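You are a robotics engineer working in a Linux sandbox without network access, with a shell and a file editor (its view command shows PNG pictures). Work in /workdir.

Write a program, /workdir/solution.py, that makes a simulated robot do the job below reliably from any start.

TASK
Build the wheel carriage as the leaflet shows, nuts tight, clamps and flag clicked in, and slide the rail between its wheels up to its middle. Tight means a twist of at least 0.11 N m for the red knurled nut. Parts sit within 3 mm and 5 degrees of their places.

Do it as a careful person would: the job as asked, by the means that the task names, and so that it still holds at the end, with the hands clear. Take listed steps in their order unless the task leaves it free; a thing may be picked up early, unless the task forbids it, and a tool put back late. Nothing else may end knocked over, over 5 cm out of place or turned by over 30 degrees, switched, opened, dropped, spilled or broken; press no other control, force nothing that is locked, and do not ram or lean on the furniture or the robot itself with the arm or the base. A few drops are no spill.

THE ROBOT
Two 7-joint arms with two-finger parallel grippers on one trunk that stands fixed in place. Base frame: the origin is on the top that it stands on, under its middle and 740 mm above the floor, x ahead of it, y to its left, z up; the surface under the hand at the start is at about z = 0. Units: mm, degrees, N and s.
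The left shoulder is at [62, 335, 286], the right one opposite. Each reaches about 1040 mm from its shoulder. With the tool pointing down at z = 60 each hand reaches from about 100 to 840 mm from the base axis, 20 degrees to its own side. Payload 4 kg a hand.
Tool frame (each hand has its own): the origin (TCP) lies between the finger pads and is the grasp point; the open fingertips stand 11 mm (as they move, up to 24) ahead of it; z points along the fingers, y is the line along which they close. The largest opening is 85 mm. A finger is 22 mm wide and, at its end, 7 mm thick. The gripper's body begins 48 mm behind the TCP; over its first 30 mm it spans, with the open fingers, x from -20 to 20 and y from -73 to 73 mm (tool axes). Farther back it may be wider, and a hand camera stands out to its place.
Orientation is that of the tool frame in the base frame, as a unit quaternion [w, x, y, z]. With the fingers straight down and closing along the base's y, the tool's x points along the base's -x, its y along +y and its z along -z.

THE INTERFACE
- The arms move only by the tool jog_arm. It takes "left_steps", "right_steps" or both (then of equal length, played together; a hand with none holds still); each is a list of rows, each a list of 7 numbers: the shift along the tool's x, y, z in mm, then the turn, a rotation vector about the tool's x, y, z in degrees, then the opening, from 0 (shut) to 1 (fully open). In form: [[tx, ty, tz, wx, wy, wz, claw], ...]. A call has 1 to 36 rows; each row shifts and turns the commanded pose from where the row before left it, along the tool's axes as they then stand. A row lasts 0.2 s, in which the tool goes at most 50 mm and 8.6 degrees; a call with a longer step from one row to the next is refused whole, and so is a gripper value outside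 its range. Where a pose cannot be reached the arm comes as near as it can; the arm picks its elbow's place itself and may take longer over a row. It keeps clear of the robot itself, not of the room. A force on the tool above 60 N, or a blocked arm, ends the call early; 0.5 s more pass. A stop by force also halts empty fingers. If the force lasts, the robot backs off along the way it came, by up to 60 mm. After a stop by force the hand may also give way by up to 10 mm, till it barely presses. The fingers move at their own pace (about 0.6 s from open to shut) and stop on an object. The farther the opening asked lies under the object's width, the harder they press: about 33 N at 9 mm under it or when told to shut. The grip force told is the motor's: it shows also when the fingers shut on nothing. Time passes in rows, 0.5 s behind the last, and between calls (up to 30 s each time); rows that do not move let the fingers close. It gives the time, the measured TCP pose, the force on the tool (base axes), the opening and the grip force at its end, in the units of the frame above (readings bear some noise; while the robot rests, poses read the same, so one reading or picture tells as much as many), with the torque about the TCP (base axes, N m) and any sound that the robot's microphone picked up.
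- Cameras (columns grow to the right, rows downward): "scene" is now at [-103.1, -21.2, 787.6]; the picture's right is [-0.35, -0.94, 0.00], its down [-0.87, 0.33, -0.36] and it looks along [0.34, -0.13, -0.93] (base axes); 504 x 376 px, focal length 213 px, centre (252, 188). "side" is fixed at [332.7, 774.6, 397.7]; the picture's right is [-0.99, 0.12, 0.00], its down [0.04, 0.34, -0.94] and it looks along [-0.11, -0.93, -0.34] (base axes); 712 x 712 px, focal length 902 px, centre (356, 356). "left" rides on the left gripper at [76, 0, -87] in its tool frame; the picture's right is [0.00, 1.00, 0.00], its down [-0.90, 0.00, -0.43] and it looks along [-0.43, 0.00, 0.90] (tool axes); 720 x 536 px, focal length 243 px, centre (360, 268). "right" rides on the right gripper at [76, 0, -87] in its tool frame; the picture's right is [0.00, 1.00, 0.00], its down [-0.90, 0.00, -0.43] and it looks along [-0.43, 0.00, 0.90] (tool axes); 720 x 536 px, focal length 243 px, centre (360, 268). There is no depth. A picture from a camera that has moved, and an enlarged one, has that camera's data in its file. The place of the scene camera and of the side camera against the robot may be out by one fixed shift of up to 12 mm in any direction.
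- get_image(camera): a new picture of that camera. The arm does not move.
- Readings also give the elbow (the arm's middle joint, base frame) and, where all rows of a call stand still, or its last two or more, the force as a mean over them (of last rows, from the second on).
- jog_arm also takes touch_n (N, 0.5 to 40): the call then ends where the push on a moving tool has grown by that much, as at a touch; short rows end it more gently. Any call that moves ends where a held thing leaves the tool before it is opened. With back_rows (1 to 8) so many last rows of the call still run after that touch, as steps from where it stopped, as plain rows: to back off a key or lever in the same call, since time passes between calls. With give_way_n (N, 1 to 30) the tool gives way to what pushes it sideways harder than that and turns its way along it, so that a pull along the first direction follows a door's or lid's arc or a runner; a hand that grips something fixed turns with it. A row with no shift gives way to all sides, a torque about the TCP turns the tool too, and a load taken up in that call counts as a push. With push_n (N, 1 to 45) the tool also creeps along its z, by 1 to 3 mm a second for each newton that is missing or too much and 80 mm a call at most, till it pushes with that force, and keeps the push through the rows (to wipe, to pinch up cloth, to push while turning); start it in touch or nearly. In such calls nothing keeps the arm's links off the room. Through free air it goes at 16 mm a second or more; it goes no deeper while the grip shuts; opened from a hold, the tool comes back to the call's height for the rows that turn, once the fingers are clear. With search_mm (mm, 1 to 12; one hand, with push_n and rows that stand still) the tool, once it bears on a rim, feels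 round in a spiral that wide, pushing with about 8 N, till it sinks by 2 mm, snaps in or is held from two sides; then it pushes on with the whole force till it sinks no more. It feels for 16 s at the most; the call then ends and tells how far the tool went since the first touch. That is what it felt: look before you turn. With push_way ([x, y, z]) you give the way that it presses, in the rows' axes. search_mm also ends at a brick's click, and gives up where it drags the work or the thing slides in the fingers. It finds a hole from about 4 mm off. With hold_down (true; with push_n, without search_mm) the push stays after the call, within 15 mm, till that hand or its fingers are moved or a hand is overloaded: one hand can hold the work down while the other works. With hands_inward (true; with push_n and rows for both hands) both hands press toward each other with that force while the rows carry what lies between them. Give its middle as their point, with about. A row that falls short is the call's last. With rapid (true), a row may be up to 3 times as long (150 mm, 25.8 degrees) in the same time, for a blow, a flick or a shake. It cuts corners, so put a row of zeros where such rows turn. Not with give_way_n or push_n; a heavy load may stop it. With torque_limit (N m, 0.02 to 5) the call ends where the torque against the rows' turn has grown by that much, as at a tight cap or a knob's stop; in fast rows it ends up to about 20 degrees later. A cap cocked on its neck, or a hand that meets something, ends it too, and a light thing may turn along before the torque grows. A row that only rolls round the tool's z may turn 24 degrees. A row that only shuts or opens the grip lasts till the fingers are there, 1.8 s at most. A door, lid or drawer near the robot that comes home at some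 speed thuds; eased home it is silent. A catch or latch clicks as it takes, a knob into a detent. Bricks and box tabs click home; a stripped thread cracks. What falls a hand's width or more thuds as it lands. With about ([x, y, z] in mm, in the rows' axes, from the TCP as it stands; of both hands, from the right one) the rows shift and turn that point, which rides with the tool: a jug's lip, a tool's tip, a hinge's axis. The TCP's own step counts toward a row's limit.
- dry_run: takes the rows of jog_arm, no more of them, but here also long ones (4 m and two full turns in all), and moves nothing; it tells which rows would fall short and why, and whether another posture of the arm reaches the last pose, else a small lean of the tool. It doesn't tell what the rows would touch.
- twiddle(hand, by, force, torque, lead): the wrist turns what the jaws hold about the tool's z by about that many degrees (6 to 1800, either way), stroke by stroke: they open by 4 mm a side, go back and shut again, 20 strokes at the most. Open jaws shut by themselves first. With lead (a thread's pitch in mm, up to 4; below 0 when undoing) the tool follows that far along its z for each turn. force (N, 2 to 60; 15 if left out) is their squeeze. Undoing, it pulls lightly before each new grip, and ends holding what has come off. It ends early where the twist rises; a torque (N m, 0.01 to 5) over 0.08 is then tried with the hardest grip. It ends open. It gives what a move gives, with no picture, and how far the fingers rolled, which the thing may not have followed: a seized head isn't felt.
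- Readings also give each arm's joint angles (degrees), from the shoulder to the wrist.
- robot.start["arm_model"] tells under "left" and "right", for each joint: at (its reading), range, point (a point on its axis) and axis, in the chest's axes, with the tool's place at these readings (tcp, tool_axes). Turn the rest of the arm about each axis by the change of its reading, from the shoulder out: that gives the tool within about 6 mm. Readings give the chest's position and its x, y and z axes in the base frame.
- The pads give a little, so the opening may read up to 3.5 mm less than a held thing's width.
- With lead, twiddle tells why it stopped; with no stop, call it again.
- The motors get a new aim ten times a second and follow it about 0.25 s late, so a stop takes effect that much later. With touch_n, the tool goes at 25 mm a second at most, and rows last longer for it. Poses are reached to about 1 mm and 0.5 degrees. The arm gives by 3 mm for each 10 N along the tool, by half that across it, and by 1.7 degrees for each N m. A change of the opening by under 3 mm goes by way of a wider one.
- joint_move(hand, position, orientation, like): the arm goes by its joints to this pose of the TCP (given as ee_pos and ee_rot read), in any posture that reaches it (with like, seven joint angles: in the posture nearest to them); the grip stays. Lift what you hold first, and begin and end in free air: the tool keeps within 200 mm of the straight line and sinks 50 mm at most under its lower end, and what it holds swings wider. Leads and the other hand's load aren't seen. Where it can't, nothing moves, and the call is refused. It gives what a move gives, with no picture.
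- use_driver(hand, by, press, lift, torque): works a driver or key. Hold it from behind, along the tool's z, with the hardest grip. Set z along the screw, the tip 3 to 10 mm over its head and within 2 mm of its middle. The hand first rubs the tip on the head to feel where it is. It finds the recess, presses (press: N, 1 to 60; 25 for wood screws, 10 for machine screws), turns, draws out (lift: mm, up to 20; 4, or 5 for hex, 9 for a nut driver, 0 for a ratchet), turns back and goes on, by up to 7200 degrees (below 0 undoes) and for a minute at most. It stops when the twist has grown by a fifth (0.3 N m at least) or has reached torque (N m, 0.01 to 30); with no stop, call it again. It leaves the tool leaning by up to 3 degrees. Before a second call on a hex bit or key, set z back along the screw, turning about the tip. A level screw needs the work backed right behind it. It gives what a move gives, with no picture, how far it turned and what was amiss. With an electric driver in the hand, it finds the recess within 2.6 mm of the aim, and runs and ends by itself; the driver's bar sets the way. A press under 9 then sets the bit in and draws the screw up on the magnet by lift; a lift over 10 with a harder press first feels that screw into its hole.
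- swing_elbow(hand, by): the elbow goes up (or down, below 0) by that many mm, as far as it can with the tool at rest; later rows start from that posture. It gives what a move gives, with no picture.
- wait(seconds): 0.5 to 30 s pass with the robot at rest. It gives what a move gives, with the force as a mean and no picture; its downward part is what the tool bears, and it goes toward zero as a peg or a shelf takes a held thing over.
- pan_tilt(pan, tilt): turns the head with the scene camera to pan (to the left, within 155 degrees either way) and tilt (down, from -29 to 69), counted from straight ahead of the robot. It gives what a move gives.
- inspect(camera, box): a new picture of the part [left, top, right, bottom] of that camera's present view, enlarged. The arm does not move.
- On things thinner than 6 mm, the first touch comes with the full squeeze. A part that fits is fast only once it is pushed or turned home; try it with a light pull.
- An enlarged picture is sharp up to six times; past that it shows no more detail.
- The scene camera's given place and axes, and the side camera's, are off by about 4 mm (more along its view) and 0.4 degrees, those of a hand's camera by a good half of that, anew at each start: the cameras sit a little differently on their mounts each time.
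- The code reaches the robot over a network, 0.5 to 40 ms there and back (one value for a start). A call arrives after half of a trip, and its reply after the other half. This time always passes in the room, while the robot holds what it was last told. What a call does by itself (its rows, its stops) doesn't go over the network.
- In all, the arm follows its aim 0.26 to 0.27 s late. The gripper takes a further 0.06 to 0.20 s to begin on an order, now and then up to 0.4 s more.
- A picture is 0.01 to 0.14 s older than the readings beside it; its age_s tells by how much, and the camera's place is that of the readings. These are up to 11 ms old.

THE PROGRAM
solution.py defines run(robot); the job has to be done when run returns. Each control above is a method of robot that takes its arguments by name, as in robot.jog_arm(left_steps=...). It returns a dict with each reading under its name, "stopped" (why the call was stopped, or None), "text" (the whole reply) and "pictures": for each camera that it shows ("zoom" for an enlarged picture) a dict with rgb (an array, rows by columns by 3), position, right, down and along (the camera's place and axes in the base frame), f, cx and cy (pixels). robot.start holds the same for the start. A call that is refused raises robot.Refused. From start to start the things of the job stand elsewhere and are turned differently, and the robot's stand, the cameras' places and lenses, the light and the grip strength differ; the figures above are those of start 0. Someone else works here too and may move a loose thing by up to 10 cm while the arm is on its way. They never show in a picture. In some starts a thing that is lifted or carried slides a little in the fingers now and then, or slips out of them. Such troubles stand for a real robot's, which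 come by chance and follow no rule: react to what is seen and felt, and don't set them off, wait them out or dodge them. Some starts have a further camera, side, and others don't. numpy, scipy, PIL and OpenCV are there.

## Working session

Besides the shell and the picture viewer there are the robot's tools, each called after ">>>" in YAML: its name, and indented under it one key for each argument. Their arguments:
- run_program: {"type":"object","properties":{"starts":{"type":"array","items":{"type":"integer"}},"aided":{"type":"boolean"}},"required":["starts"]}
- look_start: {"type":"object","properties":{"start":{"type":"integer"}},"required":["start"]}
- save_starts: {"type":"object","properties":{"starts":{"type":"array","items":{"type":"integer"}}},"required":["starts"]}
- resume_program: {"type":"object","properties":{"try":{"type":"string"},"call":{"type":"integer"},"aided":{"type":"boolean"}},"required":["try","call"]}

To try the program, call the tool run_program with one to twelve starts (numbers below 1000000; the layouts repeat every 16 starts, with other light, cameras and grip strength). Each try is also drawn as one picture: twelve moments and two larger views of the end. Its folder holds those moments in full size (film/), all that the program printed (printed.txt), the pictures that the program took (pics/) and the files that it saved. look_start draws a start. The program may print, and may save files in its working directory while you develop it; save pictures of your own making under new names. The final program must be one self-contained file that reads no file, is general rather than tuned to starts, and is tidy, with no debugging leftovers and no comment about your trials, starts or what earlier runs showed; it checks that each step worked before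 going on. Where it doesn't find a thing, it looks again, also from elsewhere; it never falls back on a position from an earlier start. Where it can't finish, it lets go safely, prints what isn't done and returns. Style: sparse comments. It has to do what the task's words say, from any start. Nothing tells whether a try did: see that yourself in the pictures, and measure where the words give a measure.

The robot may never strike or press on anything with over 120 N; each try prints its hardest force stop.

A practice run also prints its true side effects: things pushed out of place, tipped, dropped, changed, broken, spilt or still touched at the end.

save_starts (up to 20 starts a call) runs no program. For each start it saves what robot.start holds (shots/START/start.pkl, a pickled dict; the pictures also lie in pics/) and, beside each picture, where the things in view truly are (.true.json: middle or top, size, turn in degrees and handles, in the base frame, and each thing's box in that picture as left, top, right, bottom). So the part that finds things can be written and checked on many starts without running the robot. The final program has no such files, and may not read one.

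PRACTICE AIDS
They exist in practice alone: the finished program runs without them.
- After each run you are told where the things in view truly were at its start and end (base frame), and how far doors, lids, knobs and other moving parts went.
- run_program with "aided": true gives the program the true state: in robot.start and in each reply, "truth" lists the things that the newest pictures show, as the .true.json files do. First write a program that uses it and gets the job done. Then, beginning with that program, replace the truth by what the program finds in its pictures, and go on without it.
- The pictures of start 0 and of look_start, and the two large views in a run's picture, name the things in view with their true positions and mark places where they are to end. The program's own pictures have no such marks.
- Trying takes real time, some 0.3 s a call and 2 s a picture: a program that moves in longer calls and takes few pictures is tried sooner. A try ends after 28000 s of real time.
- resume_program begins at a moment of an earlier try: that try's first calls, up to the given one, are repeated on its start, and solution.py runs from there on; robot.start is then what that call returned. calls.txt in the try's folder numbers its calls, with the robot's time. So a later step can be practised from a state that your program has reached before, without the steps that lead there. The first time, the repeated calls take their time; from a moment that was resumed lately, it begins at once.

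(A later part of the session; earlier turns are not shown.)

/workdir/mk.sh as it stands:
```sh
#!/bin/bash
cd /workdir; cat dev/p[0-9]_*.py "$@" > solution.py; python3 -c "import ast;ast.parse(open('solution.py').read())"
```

```bash
cd /workdir && cat dev/p5* dev/log.py dev/trace.py dev/drop.py dev/ed.py
```

```text
# ---------------------------------------------------------------- getting about

Option = collections.namedtuple("Option", "price arm poses opening part hold grip", defaults=[None] * 4)


def bolt_shapes(lows):
    return [lathe((2.55, low), (2.55, BOLT_TIP - 1), (1.55, BOLT_TIP), corners=16, centre=b)
            for b, low in zip(BOLTS, lows) if low < BOLT_TIP]


def shortage(have, want):
    return np.maximum(want - have, 0) / want


class Cell:
    """The two arms, what stands round them, and how they get about. One arm works while the other is parked."""

    def __init__(self, robot):
        self.robot = robot
        self.arms = [Arm(robot, "right"), Arm(robot, "left")]
        self.trunk, self.furniture = trunk(self.arms), []
        self.things, self.held = [], None
        self.wanted = {kind: kind.count for kind in KINDS}
        self.jig, self.fixtures = None, []
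        self.built, self.tops, self.carriage_height = [], [16.0] * 3, 68

    def known(self, only=None):
        """The loose parts: the likeliest of those seen. Where two kinds claim a spot, the plainer one has it."""
        chosen = []
        for thing in sorted(self.things, key=lambda thing: (not thing.examined, KINDS.index(thing.kind), -thing.score)):
            if sum(other.kind is thing.kind for other in chosen) < self.wanted[thing.kind] and not any(map(thing.meets, chosen)):
                chosen.append(thing)
        return [thing for thing in chosen if only in (None, thing.kind)]

    def mounted(self):
        """The parts that are built in; built has them in the carriage's frame."""
        return [Thing(thing.kind, self.arm.carriage @ thing.pose) for thing in self.built]

    def at_jig(self, point, reach):
        return Solid(self.jig, 124, 100, 300).gap(np.r_[point[:2], 150]) < reach

    def surroundings(self, but=None):
        loose = [thing.solid for thing in self.known() if thing is not but and thing is not self.held]
        return [*self.trunk, *self.furniture, *self.fixtures, Solid(self.jig, 124, 100, 5.5), *loose]

    def solids(self, but=None):
        """Everything that stands in the way, with the carriage as one block."""
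        return [*self.surroundings(but), Solid(self.jig, 92, 70, self.carriage_height)]

    def carriage_solids(self, thing, bolt=None):
        """The same with the carriage in detail, but for the bolt that the fingers straddle."""
        C = self.arm.carriage
        guides = [Solid(C @ shift(a * u, b * v), length, width, 20) for a in (1, -1) for b in (1, -1)
                  for u, v, length, width in ((43, 26, 5, 18), (36.5, 32, 12, 5))]
        bolts = [post(C @ shift(*b), 2.6, BOLT_TIP) for k, b in enumerate(BOLTS) if k != bolt]
        return [*self.surroundings(thing), Solid(C, 80, 58, 16), *guides, *bolts, *(other.solid for other in self.mounted())]

    def shape(self, arm):
        hand = hand_shape(round(max(arm.opening, arm.width)))
        if self.held is None or arm is not self.arm:
            return hand
        points = moved(inv(self.held.hold), self.held.kind.skin)
        return np.vstack([hand, np.c_[points, np.zeros(len(points))]])

    def routes(self, arm, goal, least):
        """Ways to a pose on which the hand stays clear, the lowest first."""
        start, solids, shape = arm.aim, self.solids(), self.shape(arm)
        wanted = min(15, gaps(solids, [start, goal], shape).min() - 3)
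        for via in ([], [self.jig[:3, 3]]):
            for height in [h for h in (0, 115, 150, 200, 260, 340, 400) if h >= least]:
                a, b = (arm.within_reach(raised(T, height - T[2, 3])) if height > T[2, 3] else T for T in (start, goal))
                middle = [arm.within_reach(downward([*p[:2], max(height, 150)], bearing(p - arm.shoulder))) for p in via]
                poses = arm.steps(start, a, 30) + [a] if a is not start else []
                for p, q in itertools.pairwise([a, *middle, b]):
                    poses += arm.sweep(p, q)
                poses += [b] + arm.steps(b, goal, 30) if b is not goal else []
                halves = [arm.steps(p, q, 20)[0] for p, q in itertools.pairwise([start, *poses])]
                if gaps(solids, poses + halves, shape).min() >= wanted:
                    yield poses

    def elbow_room(self, arm, joints):
        return gaps(self.furniture, [shift()], arm.links(joints))[0]

    def first_leg(self, arm, poses):
        """The part of a way that can be gone before the elbow has to be lifted. None if lifting would not do."""
        def fine(joints):
            return arm.leeway(joints) > 2 and self.elbow_room(arm, joints) >= room and abs(joints[2]) < twist

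        room, twist = min(25, self.elbow_room(arm, arm.joints) - 3), max(50, abs(arm.joints[2]) + 10)
        joints, lifts = arm.joints, []
        for k, (last, T) in enumerate(itertools.pairwise([arm.aim, *poses])):
            joints = arm.track(joints, T)
            if not fine(joints):
                joints = arm.track(arm.posture(last)[0], T)
                lifts.append(k)
                if not fine(joints) or len(lifts) > 3:
                    return None
        return poses[:max(lifts[0] - 3, 0)] if lifts else poses

    def right_elbow(self, arm, swing=True):
        """Brings the elbow up: by a move of the joints at a height where there is room for it, else by a swing."""
        solids, shape = self.solids(), self.shape(arm)
        for height in (190, 280, 400):
            top = arm.within_reach(raised(arm.aim, max(height - arm.aim[2, 3], 0)))
            rise = arm.steps(arm.aim, top, 30)
            line = np.linspace(functools.reduce(arm.track, rise, arm.joints), arm.posture(top)[0], 12)
            if (arm.leeway(line[0]) > 0 and gaps(solids, rise, shape).min() > min(10, gaps(solids, [arm.aim], shape)[0] - 3)
                    and gaps(solids, [arm.chain(joints)[2] for joints in line], shape).min() > 25
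                    and min(self.elbow_room(arm, joints) for joints in line) > min(15, self.elbow_room(arm, arm.joints) - 3)
                    and not arm.follow(rise) and arm.jump(top)):
                return
        if swing:
            arm.swing_elbow()

    def go(self, goal, then=(), arm=None):
        """Takes an arm to a pose from which it can go on through the poses then. False if there is no way."""
        arm, heights = arm or self.arm, [0, 150, 260]
        if abs(arm.joints[2]) > 35:
            self.right_elbow(arm)
        for _ in range(6):
            ways = (poses[:-1] + arm.steps([arm.aim, *poses][-2], goal, 12, 4) for poses in self.routes(arm, goal, heights[0]))
            way, leg = next(((way, leg) for way in ways if (leg := self.first_leg(arm, way)) is not None), (None, None))
            if way is None:
                return False
            if leg and not arm.can_follow(leg):
                del heights[0]
                if not heights:
                    return False
                continue
            arm.parked = False
            if leg and (stopped := arm.follow(leg, 1)):
                raise Trouble(f"the {arm.side} arm was stopped on its way: {stopped}")
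            if leg is way:
                arm.settle(1.5)
                return not then or arm.can_follow(list(then))
            self.right_elbow(arm)
        return False

    def unfold(self, arm):
        """An arm that stands bent the other way round is brought into the usual posture."""
        if arm.joints[1] < 0 and abs(wrap(arm.joints[0] - arm.posture(arm.pose)[0][0])) > 90:
            arm.line(raised(arm.aim, 400 - arm.aim[2, 3]))
            self.right_elbow(arm)

    def park(self, arm):
        if arm.parked:
            return
        spots = [downward([*(arm.shoulder + 230 * heading(a))[:2], 400], a) for a in arm.sign * np.array([80, 55, 30, 0, -25, -45, -60])]
        room = gaps(self.furniture, spots, hand_shape(85))
        if not any(self.go(spots[k], arm=arm) for k in np.argsort(-room, kind="stable") if room[k] > 15):
            raise Trouble(f"the {arm.side} arm finds no way to its rest")
        if abs(arm.joints[2]) > 12:
            self.right_elbow(arm, swing=False)
        arm.parked = True

    def use(self, arm):
        if arm is not self.arm:
            self.park(self.arm)
            self.arm = arm

    def usable(self):
        return [self.arm] if self.held else [arm for arm in self.arms if arm.carriage is not None]

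    def effort(self, arm, poses, change=2.5):
        """A price for working through these poses, or None if the arm cannot."""
        margin = min(arm.posture(T)[1] for T in poses)
        if margin < 0:
            return None
        turning = abs(wrap(bearing(poses[0][:2, 0]) - bearing(arm.aim[:2, 0])))
        return 2 * shortage(margin, 25) + (turning / 400 if arm is self.arm else change)

    def take_best(self, options):
        """Goes to the first pose of the cheapest option that is within reach."""
        for _ in range(10):
            if not options:
                break
            best = min(options, key=lambda option: option.price)
            self.use(best.arm)
            best.arm.opening = best.opening or best.arm.opening
            if self.go(best.poses[0], best.poses[1:]):
                return best

            def likeness(other):
                return (other.arm is best.arm) * (0.3 + 3 * np.exp(-norm(rotvec(inv(other.poses[0]) @ best.poses[0])) / 25))

            options = [other._replace(price=other.price + likeness(other)) for other in options if other is not best]
        return None

    def view_from(self, point, distance, yaw=None, aside=40.0, arms=None):
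        """Brings a hand camera to bear on a point, from the side of yaw if that can be."""
        options = []
        for arm in arms or self.usable():
            outward = bearing(point - arm.shoulder)
            poses = [(abs(swing) / 25 + (0 if yaw is None else abs(wrap(a - yaw)) / 25),
                      shift(*point) @ turn(*swing * heading(outward + 90)) @ downward([0, 0, 0], a) @ shift(-aside, 0, -distance))
                     for a in (yaw or 0) + np.arange(0, 360, 30) for swing in (0, -12, 12, -25, 25, -38)]
            poses = [(price + effort, T) for price, T in poses if (effort := self.effort(arm, [T])) is not None]
            if poses:
                room = gaps(self.solids(), [T for _, T in poses], self.shape(arm))
                options += [Option(price + 3 * shortage(gap, 25), arm, [T]) for (price, T), gap in zip(poses, room) if gap > 5]
        return self.take_best(options) is not None

    def find_workplace(self):
        picture = self.robot.start["pictures"]["scene"]
        for pan in (-25, 25, 0, None):
            view = View(picture)
            self.jig = find_jig(view, np.array([400, 0]), (340, 600), 4)
            self.furniture = None if self.jig is None else find_furniture(view, self.jig)
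            if self.furniture:
                return
            if pan is not None:
                for arm in self.arms:
                    arm.follow(arm.sweep(arm.aim, arm.within_reach(at(arm.aim, [*(arm.aim[:2, 3] + arm.shoulder[:2]) / 2, 480]))))
                self.robot.pan_tilt(pan=pan, tilt=65)
                picture = self.robot.get_image(camera="scene")["pictures"]["scene"]
        raise Trouble("the jig and the leaflet are not to be seen")

    def calibrate(self, arm):
        """Finds the jig and how the arm's camera sits, from pictures taken round the jig."""
        views, outward = [], bearing(self.jig[:3, 3] - arm.shoulder)
        for yaw, distance, aside in ((110, 135, 60), (35, 110, 15), (-35, 135, 60), (-110, 110, 15)):
            if self.view_from(self.jig[:3, 3] + 20 * UP, distance, outward + arm.sign * -yaw, aside, [arm]):
                views.append(arm.look(self.jig[:3, 3] + 15 * UP, 200))
                if len(views) == 1:
                    seen = find_jig(views[0], self.jig[:2, 3], (110, 110), 1.5)
                    self.jig = self.jig if seen is None else seen
        if len(views) < 3:
            return False

        def adjust(x):
            for view in views:
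                view.correct(x[3:])

        fits = [fit_edges(views, [([JIG_BASE], "grey"), (bolt_shapes([16] * 3), "light")], lambda x: level(x[0], x[1], 0, x[2]),
                          [*self.jig[:2, 3], bearing(self.jig[:2, 0]) + flip, *np.zeros(6)], [5, 2.5, 1, 0.5],
                          lambda x: np.r_[x[3:6] / 5, x[6:] / 0.6], adjust=adjust) for flip in (0, 180)]
        x, share = max(fits, key=lambda fit: fit[1])
        if share < 0.5:
            return False
        arm.camera_error = x[3:]
        arm.bench = bench_tint(tints(views[0].rgb))
        arm.carriage = level(x[0], x[1], 0, x[2])
        self.jig = level(x[0], x[1], 0, wrap(x[2] + 90, 180) - 90)
        return True

# dev logging
import pickle as _pk, time as _time, os as _os, traceback as _tb
np.set_printoptions(precision=1, suppress=True, linewidth=200)
_LOG = open('log.txt', 'w', buffering=1)
_N = {'call': 0, 'pic': 0, 't': 0.0, 't0': _time.time()}
def log(*a):
    print(f"[{_N['call']} {_N['t']:.0f}s]", *a, file=_LOG)
def keep(name, view, **more):
    d = {k: v for k, v in view.__dict__.items() if k not in ('maps', 'rgb')}
    d['jpg'] = cv2.imencode('.png', view.rgb[..., ::-1])[1]; d.update(more)
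    _pk.dump(d, open(name + '.pkl', 'wb'))
class Spy:
    def __init__(self, robot):
        self._r = robot; self.truth = None
    def __getattr__(self, name):
        f = getattr(self._r, name)
        if name in ('start', 'Refused'): return f
        def call(**k):
            _N['call'] += 1
            try: r = f(**k)
            except Exception as e:
                log('REFUSED', name, str(e)[:200]); raise
            _N['t'] = r.get('time_s', _N['t'])
            if r.get('truth'): self.truth = r['truth']['things'] if isinstance(r['truth'], dict) else r['truth']
            t = r['text']
            if name == 'dry_run':
                if 'would fall short' in t: log('dry', list(k)[0], t[:260].replace('\n', ' '))
            else:
                extra = [l for l in t.split('\n') if l and not l.startswith(('left_', 'right_', 'chest', 'head', 'time_s', 'left joints', 'right joints'))]
                extra = [l for l in extra if "row's line" not in l]
                if extra and name not in ('inspect', 'get_image'): log(name, ' | '.join(extra)[:300])
            return r
        return call
def _traced(cls, name, after):
    f = getattr(cls, name)
    def g(self, *a, **k):
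        r = f(self, *a, **k); after(self, r, *a, **k); return r
    setattr(cls, name, g)
def _pic(arm, view, *a, **k):
    _N['pic'] += 1; keep(f"v{_N['pic']:03d}", view, truth=arm.robot.truth, width=arm.width, side=arm.side, call=_N['call']); view.name = f"v{_N['pic']:03d}"
_traced(Arm, 'picture', _pic)
def ps(T):
    s, y = swing_and_yaw(T); return f"{T[:3,3]} yaw {y:.0f} swing {norm(s):.0f}"
def _go(cell, r, goal, then=(), arm=None):
    a = arm or cell.arm
    log('go', a.side, ps(goal), r, 'off', a.pose[:3,3]-goal[:3,3], 'J', a.joints.round().astype(int))
_traced(Cell, 'go', _go)

# dev tracing
def _wrap(cls, name, before=None, after=None):
    f = getattr(cls, name)
    def g(self, *a, **k):
        s = before(self, *a, **k) if before else None
        r = f(self, *a, **k)
        if after: after(self, r, s, *a, **k)
        return r
    setattr(cls, name, g)
def _last(): return f"v{_N['pic']:03d}"
def _th(t): return f"{t.kind.name.split()[-1]} {t.middle} tilt {t.tilt:.0f} yaw {bearing(t.pose[:2,0]):.0f} sc {t.score:.2f}"
def _note(**k):
    with open('fits.pkl', 'ab') as f: _pk.dump(dict(view=_last(), **k), f)
_wrap(Handler, 'scan', after=lambda c, r, s, *a: log('scan', _last(), [len(c.known(k)) for k in KINDS]))
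_wrap(Handler, 'examine', after=lambda c, r, s, t: (log('examine', _last(), r, _th(t)), _note(what='examine', kind=t.kind.name, pose=t.pose, ok=r)))
def _best(c, r, s, options):
    if r is None or r.hold is not None or r.part is not None:
        log('best', None if r is None else f"{r.arm.side} price {r.price:.1f} {ps(r.poses[-1])} open {r.opening}", 'of', len(options))
_wrap(Cell, 'take_best', after=_best)
def _hold(t): return f"{moved(inv(t.hold), t.kind.middle)} r {rotvec(inv(t.hold) @ turn(x=180))}"
_wrap(Handler, 'pick', after=lambda c, r, s, t, o: log('picked', _last(), t.kind.name, 'w', c.grasped, c.arm.width, 'hold', _hold(t)))
def _ch(c, r, s, view):
    t = c.held; d = view.tool @ inv(t.hold) @ s @ inv(view.tool); p = moved(view.tool @ inv(s), t.kind.middle)
    log('hold', _last(), 'moved', (moved(d, p) - p) @ turn(z=bearing(view.tool[:2,1]))[:3,:3], f'{norm(rotvec(d)):.1f}deg', 'w', c.arm.width, 'shares', _S[:], 'pres %.2f' % presence(view, t.kind, view.tool @ inv(t.hold)))
    _note(what='hold', kind=t.kind.name, pose=view.tool @ inv(t.hold), old=view.tool @ inv(s))
_S = []
_fe = fit_edges
def fit_edges(*a, **k):
    r = _fe(*a, **k); _S.append(round(float(r[1]), 2)); return r
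_wrap(Handler, 'check_hold', lambda c, v: (_S.clear(), c.held.hold)[1], _ch)
def _mc(c, r, s, view, by_plate):
    d = inv(s) @ c.arm.carriage; log('carriage', _last(), d[:2,3], f'{bearing(d[:2,0]):.1f}deg', _S[:]); _note(what='carriage', pose=c.arm.carriage, old=s, tops=list(c.tops), plate=by_plate)
_wrap(Builder, 'measure_carriage', lambda c, *a: (_S.clear(), c.arm.carriage)[1], _mc)
_wrap(Handler, 'lower', after=lambda c, r, s, pose, pace, force: log(f'lower to {pose[2,3]:.1f} f{force}: +{r:.1f}', 'side', (c.held.pose-pose)[:2,3], 'F', np.array(c.arm.reply.get(c.arm.side + '_ft_force')), 'STOP' if c.arm.reply['stopped'] else ''))
_wrap(Cell, 'calibrate', after=lambda c, r, s, a: log('calibrate', a.side, r, c.jig[:2,3], a.camera_error, 'bias', a.bias))
_wrap(Arm, 'jump', after=lambda a, r, s, T: log('jump', a.side, r, s, a.joints.round()), before=lambda a, T: a.joints.round())
_wrap(Arm, 'swing_elbow', after=lambda a, r, s: log('SWING', a.side, a.joints.round()))
_wrap(Handler, 'back_off', before=lambda c: log('BACK OFF'))
_init = Trouble.__init__
def _ti(self, *a): _init(self, *a); log('TROUBLE', *a); _T.append(str(a[0])[-44:])
Trouble.__init__ = _ti; _T = []
_wrap(Builder, 'attempt', before=lambda c, step, *a: log('=====', step.__name__, *[getattr(x, 'name', x) for x in a if not isinstance(x, Arm)], f"real {_time.time()-_N['t0']:.0f}"))
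def _save(c, step, *a):
    r = [x.reply for x in c.arms]
    for x in c.arms: x.reply = {'stopped': None}
    class P(_pk.Pickler):
        def persistent_id(self, o):
            if isinstance(o, Kind): return ('kind', o.name)
            if isinstance(o, Spy): return ('robot', 0)
            if isinstance(o, type) and o.__name__ in ('Arm', 'Thing', 'Solid', 'Grip'): return ('cls', o.__name__)
    with open(f"state{_N['call']}.pkl", 'wb') as f: P(f).dump((_N['step'], c.__dict__))
    _N['step'] += 1
    for x, y in zip(c.arms, r): x.reply = y
_N['step'] = 0
_wrap(Builder, 'attempt', before=_save)
_run = run
def run(robot):
    try: _run(Spy(robot))
    except Exception:
        log(_tb.format_exc()); print(_tb.format_exc()[-500:])
    print(_N['call'], 'calls', round(_N['t']), 's; real', round(_time.time()-_N['t0']), _T[:8])
_wrap(Builder, 'has_caught', lambda c: _S.clear(), lambda c, r, s: log('caught', _last(), r, _S[:]))
_wrap(Builder, 'see_rail', after=lambda c, r, s: log('see rail', _last(), moved(inv(c.arm.carriage) @ r, RAIL.middle), rotvec(inv(c.arm.carriage) @ r), _S[-3:], 'C-jig', (inv(c.jig) @ c.arm.carriage)[:2, 3], round(wrap(bearing((inv(c.jig) @ c.arm.carriage)[:2, 0]), 180), 1)))
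_wrap(Builder, 'check_rail', lambda c: c.held.hold, lambda c, r, s: log('rail hold', _last(), (s @ inv(c.held.hold))[:3, 3], rotvec(s @ inv(c.held.hold))))

# dev: let go of held parts at random moments near the jig
import random as _rnd
_D = {'cell': None, 'armed': None, 'rng': None, 'count': collections.Counter(), 'step': None}
_P = globals().get('_P', {'ring': 0.45, 'other': 0.8})
def _arm_drop(c, r, s, t, o):
    _D['cell'], _D['armed'] = c, None
    rng = _D['rng'] = _D['rng'] or _rnd.Random(int(abs(c.jig[0, 3]) * 1e4))
    early = t.kind in (HEX, SPACER, WHEEL)
    if _D['count'][_N['step']] == 0 and rng.random() < _P['ring' if early else 'other']:
        m = rng.random()
        if t.kind is RAIL: _D['armed'] = ('rail', rng.uniform(5, 150))
        elif m < 0.6: _D['armed'] = ('near', rng.uniform(25, 85))
        elif m < 0.8: _D['armed'] = ('low', rng.uniform(67, 85))
        else: _D['armed'] = ('low', rng.uniform(54, 62))
_wrap(Handler, 'pick', after=_arm_drop)
_follow = Arm.follow
def _follow_drop(arm, poses, still=0, **options):
    c, poses = _D['cell'], list(poses)
    if c and c.held is not None and _D['armed'] and poses and arm is c.arm and not set(options) - {'touch_n'}:
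        mode, x = _D['armed']
        P = [moved(inv(arm.carriage), (T @ inv(c.held.hold))[:3, 3]) for T in poses]
        hit = [norm(p[:2]) < x and p[2] > 60 if mode == 'near' else norm(p[:2]) < 40 and p[2] < x if mode == 'low' else abs(p[1]) < 6 and abs(p[0]) < x and p[2] < 26 for p in P]
        if any(hit):
            k = hit.index(True)
            if k and (stop := _follow(arm, poses[:k], 0, **options)): return stop
            _D['armed'] = None; _D['count'][_N['step']] += 1
            log('DROP', c.held.kind.name, mode, P[k])
            opening = arm.opening; arm.opening = c.span + 7
            _follow(arm, poses[k:k + 1], 3); arm.opening = opening
            if mode != 'near' and P[k][2] < 64 and c.held.kind in (NUT, CLAMP, FLAG, RAIL):
                _follow(arm, [arm.aim], 1) if False else None
                arm.width = 0; arm.reply = dict(arm.reply, stopped='left')
            else: _follow(arm, [arm.aim], 3)
            arm.lose_aim()
            return 'the held thing left the tool'
    return _follow(arm, poses, still, **options)
Arm.follow = _follow_drop
def _no_tighten(self, nut, bolt):
    self.arm.opening = 28; self.arm.line(raised(self.arm.aim, 40), 10)
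Builder.tighten = _no_tighten
_wrap(Handler, 'scan_jig', after=lambda c, r, s, k, y: log('scan jig', _last(), [_th(t) for t in c.things if c.at_jig(t.middle, 30)]))
_wrap(Handler, 'regrip', after=lambda c, r, s, p: log('regrip', r, c.arm.width))
class F:
    def __init__(self, n):
        import glob; self.p=glob.glob(f'/workdir/dev/{n}*.py')[0]; self.s=open(self.p).read()
    def __call__(self, a, b):
        assert self.s.count(a)==1,(a,self.s.count(a)); self.s=self.s.replace(a,b); open(self.p,'w').write(self.s)
    def between(self, a, b, new):
        i=self.s.index(a); j=self.s.index(b,i+1); self.s=self.s[:i]+new+self.s[j:]; open(self.p,'w').write(self.s)
```

```bash
cd /workdir && ./mk.sh dev/log.py dev/trace.py dev/drop.py
```

```text
(no output)
```

>>> run_program:
  starts: [17,15,0,3]
  aided: true

```text
start 17: the program ran to its end; ended at 641 s after 474 calls; force stops 0; side effects: none; picture: runs/031_start17/film.png
truly, at the start (base frame, mm): round spacer middle [394.0, 139.0, 5.0], turned -9.0 degrees; guide wheel middle [269.0, 217.0, 5.0], turned -66.0 degrees; round spacer middle [236.0, 154.0, 5.0], turned -169.0 degrees; round spacer middle [342.0, 236.0, 5.0], turned 103.0 degrees; guide wheel middle [449.0, 207.0, 5.0], turned -67.0 degrees; round spacer middle [159.0, 256.0, 5.0], turned 151.0 degrees; guide wheel middle [202.0, 322.0, 5.0], turned -57.0 degrees; round spacer middle [117.0, 138.0, 5.0], turned 29.0 degrees; hex spacer middle [394.0, 33.0, 5.0], turned -174.0 degrees; top plate middle [422.0, -93.0, 18.0], turned -124.0 degrees; slotted rail middle [462.0, 75.0, 10.0], turned -89.0 degrees; red knurled nut middle [253.0, -51.0, 6.0], turned -58.0 degrees; red knurled nut middle [192.0, -3.0, 6.0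], turned -105.0 degrees; red knurled nut middle [247.0, -98.0, 6.0], turned -124.0 degrees; belt clamp middle [372.0, -138.0, 16.0], turned -124.0 degrees; belt clamp middle [337.0, -163.0, 15.0], turned 50.0 degrees
truly, at the end (base frame, mm): round spacer middle [275.0, 60.0, 41.0], turned 169.0 degrees; guide wheel middle [275.0, 60.0, 31.0], turned -66.0 degrees; round spacer middle [316.0, 38.0, 21.0], turned 71.0 degrees; round spacer middle [317.0, 82.0, 21.0], turned 103.0 degrees; guide wheel middle [317.0, 82.0, 31.0], turned -70.0 degrees; round spacer middle [316.0, 83.0, 41.0], turned 151.0 degrees; guide wheel middle [316.0, 38.0, 31.0], turned -57.0 degrees; round spacer middle [317.0, 38.0, 41.0], turned 29.0 degrees; hex spacer middle [275.0, 60.0, 21.0], turned -149.0 degrees; top plate middle [361.0, -4.0, 7.0], turned -120.0 degrees; slotted rail middle [462.0, 75.0, 10.0], turned -89.0 degrees; red knurled nut middle [253.0, -51.0, 6.0], turned -58.0 degrees; red knurled nut middle [192.0, -3.0, 6.0], turned -105.0 degrees; red knurled nut middle [247.0, -98.0, 6.0], turned -124.0 degrees; belt clamp middle [372.0, -138.0, 16.0], turned -124.0 degrees; belt clamp middle [337.0, -163.0, 15.0], turned 50.0 degrees
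Stopped: the top plate cannot be reached. Not done: put the top plate on; screw a nut tight on the lone bolt; screw a nut tight on the first bolt of the pair; screw a nut tight on the second bolt of the pair; click the sensor flag in; click a belt clamp in; click a belt clamp in; slide the rail in up to its middle.
474 calls 642 s; real 820 ['ped on its way: the held thing left the tool', 'the round spacer slipped out of the fingers', 'ped on its way: the held thing left the tool', 'the guide wheel slipped out of the fingers', 'ped on its way: the held thing left the tool', 'the guide wheel slipped out of the fingers', 'ped on its way: the held thing left the tool', 'the round spacer slipped out of the fingers']

start 15: the program ran to its end; ended at 1172 s after 892 calls; force stops 0; side effects: none; picture: runs/031_start15/film.png
truly, at the start (base frame, mm): round spacer middle [375.0, -1.0, 5.0], turned -12.0 degrees; guide wheel middle [420.0, 297.0, 5.0], turned 32.0 degrees; round spacer middle [375.0, 333.0, 5.0], turned -62.0 degrees; round spacer middle [367.0, 283.0, 5.0], turned -127.0 degrees; guide wheel middle [461.0, 192.0, 5.0], turned -111.0 degrees; round spacer middle [587.0, 277.0, 5.0], turned -10.0 degrees; guide wheel middle [537.0, 265.0, 5.0], turned -170.0 degrees; round spacer middle [583.0, 376.0, 5.0], turned -41.0 degrees; hex spacer middle [243.0, 305.0, 5.0], turned 155.0 degrees; top plate middle [259.0, 54.0, 18.0], turned -156.0 degrees; slotted rail middle [487.0, 125.0, 10.0], turned -122.0 degrees; red knurled nut middle [165.0, 195.0, 6.0], turned -152.0 degrees; red knurled nut middle [216.0, 154.0, 6.0], turned -154.0 degrees; red knurled nut middle [122.0, 124.0, 6.0], turned -128.0 degrees; belt clamp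 middle [193.0, 42.0, 16.0], turned -156.0 degrees; belt clamp middle [161.0, 28.0, 16.0], turned -156.0 degrees
truly, at the end (base frame, mm): round spacer middle [306.0, 202.0, 41.0], turned -15.0 degrees; guide wheel middle [320.0, 157.0, 31.0], turned 34.0 degrees; round spacer middle [351.0, 188.0, 21.0], turned -28.0 degrees; round spacer middle [321.0, 157.0, 21.0], turned -126.0 degrees; guide wheel middle [306.0, 202.0, 31.0], turned -113.0 degrees; round spacer middle [320.0, 157.0, 41.0], turned -11.0 degrees; guide wheel middle [351.0, 188.0, 31.0], turned -171.0 degrees; round spacer middle [351.0, 188.0, 41.0], turned -42.0 degrees; hex spacer middle [306.0, 202.0, 21.0], turned 163.0 degrees; top plate middle [321.0, 188.0, 49.0], turned 45.0 degrees; slotted rail middle [487.0, 125.0, 10.0], turned -122.0 degrees; red knurled nut middle [114.0, 372.0, 6.0], turned -98.0 degrees; red knurled nut middle [307.0, 202.0, 64.0], turned -175.0 degrees; red knurled nut middle [321.0, 157.0, 64.0], turned -154.0 degrees; belt clamp middle [193.0, 42.0, 16.0], turned -156.0 degrees; belt clamp middle [161.0, 28.0, 16.0], turned -156.0 degrees
Stopped: no red knurled nut is to be found. Not done: screw a nut tight on the second bolt of the pair; click the sensor flag in; click a belt clamp in; click a belt clamp in; slide the rail in up to its middle.
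892 calls 1172 s; real 1353 ['the hex spacer slipped out of the fingers', 'ped on its way: the held thing left the tool', 'the round spacer slipped out of the fingers', 'the round spacer slipped out of the fingers', 'ped on its way: the held thing left the tool', 'the top plate slipped out of the fingers', 'the top plate cannot be reached', 'id not close on the top plate as they should']

start 0: the program ran to its end; ended at 1210 s after 888 calls; force stops 0; side effects: none; picture: runs/031_start0/film.png
truly, at the start (base frame, mm): round spacer middle [105.0, -145.0, 5.0], turned -13.0 degrees; guide wheel middle [204.0, 130.0, 5.0], turned 12.0 degrees; round spacer middle [368.0, -171.0, 5.0], turned -142.0 degrees; round spacer middle [150.0, 101.0, 5.0], turned -128.0 degrees; guide wheel middle [302.0, 150.0, 5.0], turned -77.0 degrees; round spacer middle [221.0, -101.0, 5.0], turned 37.0 degrees; guide wheel middle [197.0, 193.0, 5.0], turned -104.0 degrees; round spacer middle [298.0, 272.0, 5.0], turned -90.0 degrees; hex spacer middle [136.0, 154.0, 5.0], turned -16.0 degrees; top plate middle [267.0, -190.0, 18.0], turned -87.0 degrees; slotted rail middle [391.0, 28.0, 10.0], turned -95.0 degrees; red knurled nut middle [153.0, -44.0, 6.0], turned -106.0 degrees; red knurled nut middle [133.0, -90.0, 6.0], turned 38.0 degrees; red knurled nut middle [160.0, -203.0, 6.0], turned -102.0 degrees; belt clamp middle [254.0, -256.0, 16.0], turned -87.0 degrees; belt clamp middle [256.0, -291.0, 16.0], turned -87.0 degrees
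truly, at the end (base frame, mm): round spacer middle [225.0, 11.0, 41.0], turned -108.0 degrees; guide wheel middle [224.0, 11.0, 31.0], turned -95.0 degrees; round spacer middle [267.0, -12.0, 41.0], turned 76.0 degrees; round spacer middle [266.0, 32.0, 21.0], turned 168.0 degrees; guide wheel middle [267.0, -12.0, 31.0], turned 137.0 degrees; round spacer middle [266.0, -11.0, 21.0], turned 108.0 degrees; guide wheel middle [267.0, 32.0, 31.0], turned -93.0 degrees; round spacer middle [267.0, 32.0, 41.0], turned -69.0 degrees; hex spacer middle [224.0, 10.0, 21.0], turned -30.0 degrees; top plate middle [246.0, 11.0, 49.0], turned -89.0 degrees; slotted rail middle [245.0, 10.0, 30.0], turned -89.0 degrees; red knurled nut middle [225.0, 10.0, 64.0], turned -108.0 degrees; red knurled nut middle [266.0, 32.0, 64.0], turned 156.0 degrees; red knurled nut middle [266.0, -12.0, 64.0], turned -99.0 degrees; belt clamp middle [232.0, -18.0, 56.0], turned -90.0 degrees; belt clamp middle [232.0, 40.0, 56.0], turned -88.0 degrees
888 calls 1210 s; real 1493 ['the hex spacer slipped out of the fingers', 'the round spacer slipped out of the fingers', 'the guide wheel slipped out of the fingers', 'the guide wheel slipped out of the fingers', 'the round spacer slipped out of the fingers', 'the round spacer slipped out of the fingers', 'ped on its way: the held thing left the tool', 'the top plate slipped out of the fingers']

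start 3: the program ran to its end; ended at 1160 s after 944 calls; force stops 0; side effects: none; picture: runs/031_start3/film.png
truly, at the start (base frame, mm): round spacer middle [245.0, -48.0, 5.0], turned -144.0 degrees; guide wheel middle [267.0, -95.0, 5.0], turned 79.0 degrees; round spacer middle [247.0, -321.0, 5.0], turned -107.0 degrees; round spacer middle [270.0, -166.0, 5.0], turned -71.0 degrees; guide wheel middle [171.0, -202.0, 5.0], turned -27.0 degrees; round spacer middle [315.0, -403.0, 5.0], turned -143.0 degrees; guide wheel middle [129.0, -88.0, 5.0], turned -78.0 degrees; round spacer middle [371.0, -30.0, 5.0], turned 7.0 degrees; hex spacer middle [282.0, 64.0, 5.0], turned -64.0 degrees; top plate middle [453.0, -293.0, 18.0], turned -57.0 degrees; slotted rail middle [418.0, -134.0, 10.0], turned -49.0 degrees; red knurled nut middle [413.0, -371.0, 6.0], turned -53.0 degrees; red knurled nut middle [347.0, -422.0, 6.0], turned -78.0 degrees; red knurled nut middle [312.0, -473.0, 6.0], turned -22.0 degrees; belt clamp middle [475.0, -356.0, 16.0], turned -57.0 degrees; belt clamp middle [494.0, -386.0, 16.0], turned -57.0 degrees
truly, at the end (base frame, mm): round spacer middle [294.0, -258.0, 41.0], turned -144.0 degrees; guide wheel middle [339.0, -245.0, 31.0], turned 81.0 degrees; round spacer middle [339.0, -245.0, 21.0], turned -106.0 degrees; round spacer middle [-175.0, -246.0, 6.0], turned -164.0 degrees; guide wheel middle [294.0, -259.0, 31.0], turned -27.0 degrees; round spacer middle [308.0, -213.0, 21.0], turned -150.0 degrees; guide wheel middle [308.0, -214.0, 31.0], turned -78.0 degrees; round spacer middle [339.0, -245.0, 41.0], turned 7.0 degrees; hex spacer middle [294.0, -259.0, 21.0], turned -45.0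 degrees; top plate middle [453.0, -293.0, 18.0], turned -57.0 degrees; slotted rail middle [418.0, -134.0, 10.0], turned -49.0 degrees; red knurled nut middle [413.0, -371.0, 6.0], turned -53.0 degrees; red knurled nut middle [347.0, -422.0, 6.0], turned -78.0 degrees; red knurled nut middle [312.0, -473.0, 6.0], turned -22.0 degrees; belt clamp middle [475.0, -356.0, 16.0], turned -57.0 degrees; belt clamp middle [494.0, -386.0, 16.0], turned -57.0 degrees
Stopped: no round spacer is to be found. Not done: put a round spacer on the second bolt of the pair; put the top plate on; screw a nut tight on the lone bolt; screw a nut tight on the first bolt of the pair; screw a nut tight on the second bolt of the pair; click the sensor flag in; click a belt clamp in; click a belt clamp in; slide the rail in up to its middle.
944 calls 1160 s; real 1291 ['the hex spacer is not between the fingers', 'he hex spacer cannot be brought to its place', 'ped on its way: the held thing left the tool', 'the round spacer slipped out of the fingers', 'the round spacer slipped out of the fingers', 'the guide wheel slipped out of the fingers', 'no round spacer is to be found', 'no round spacer is to be found']
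```

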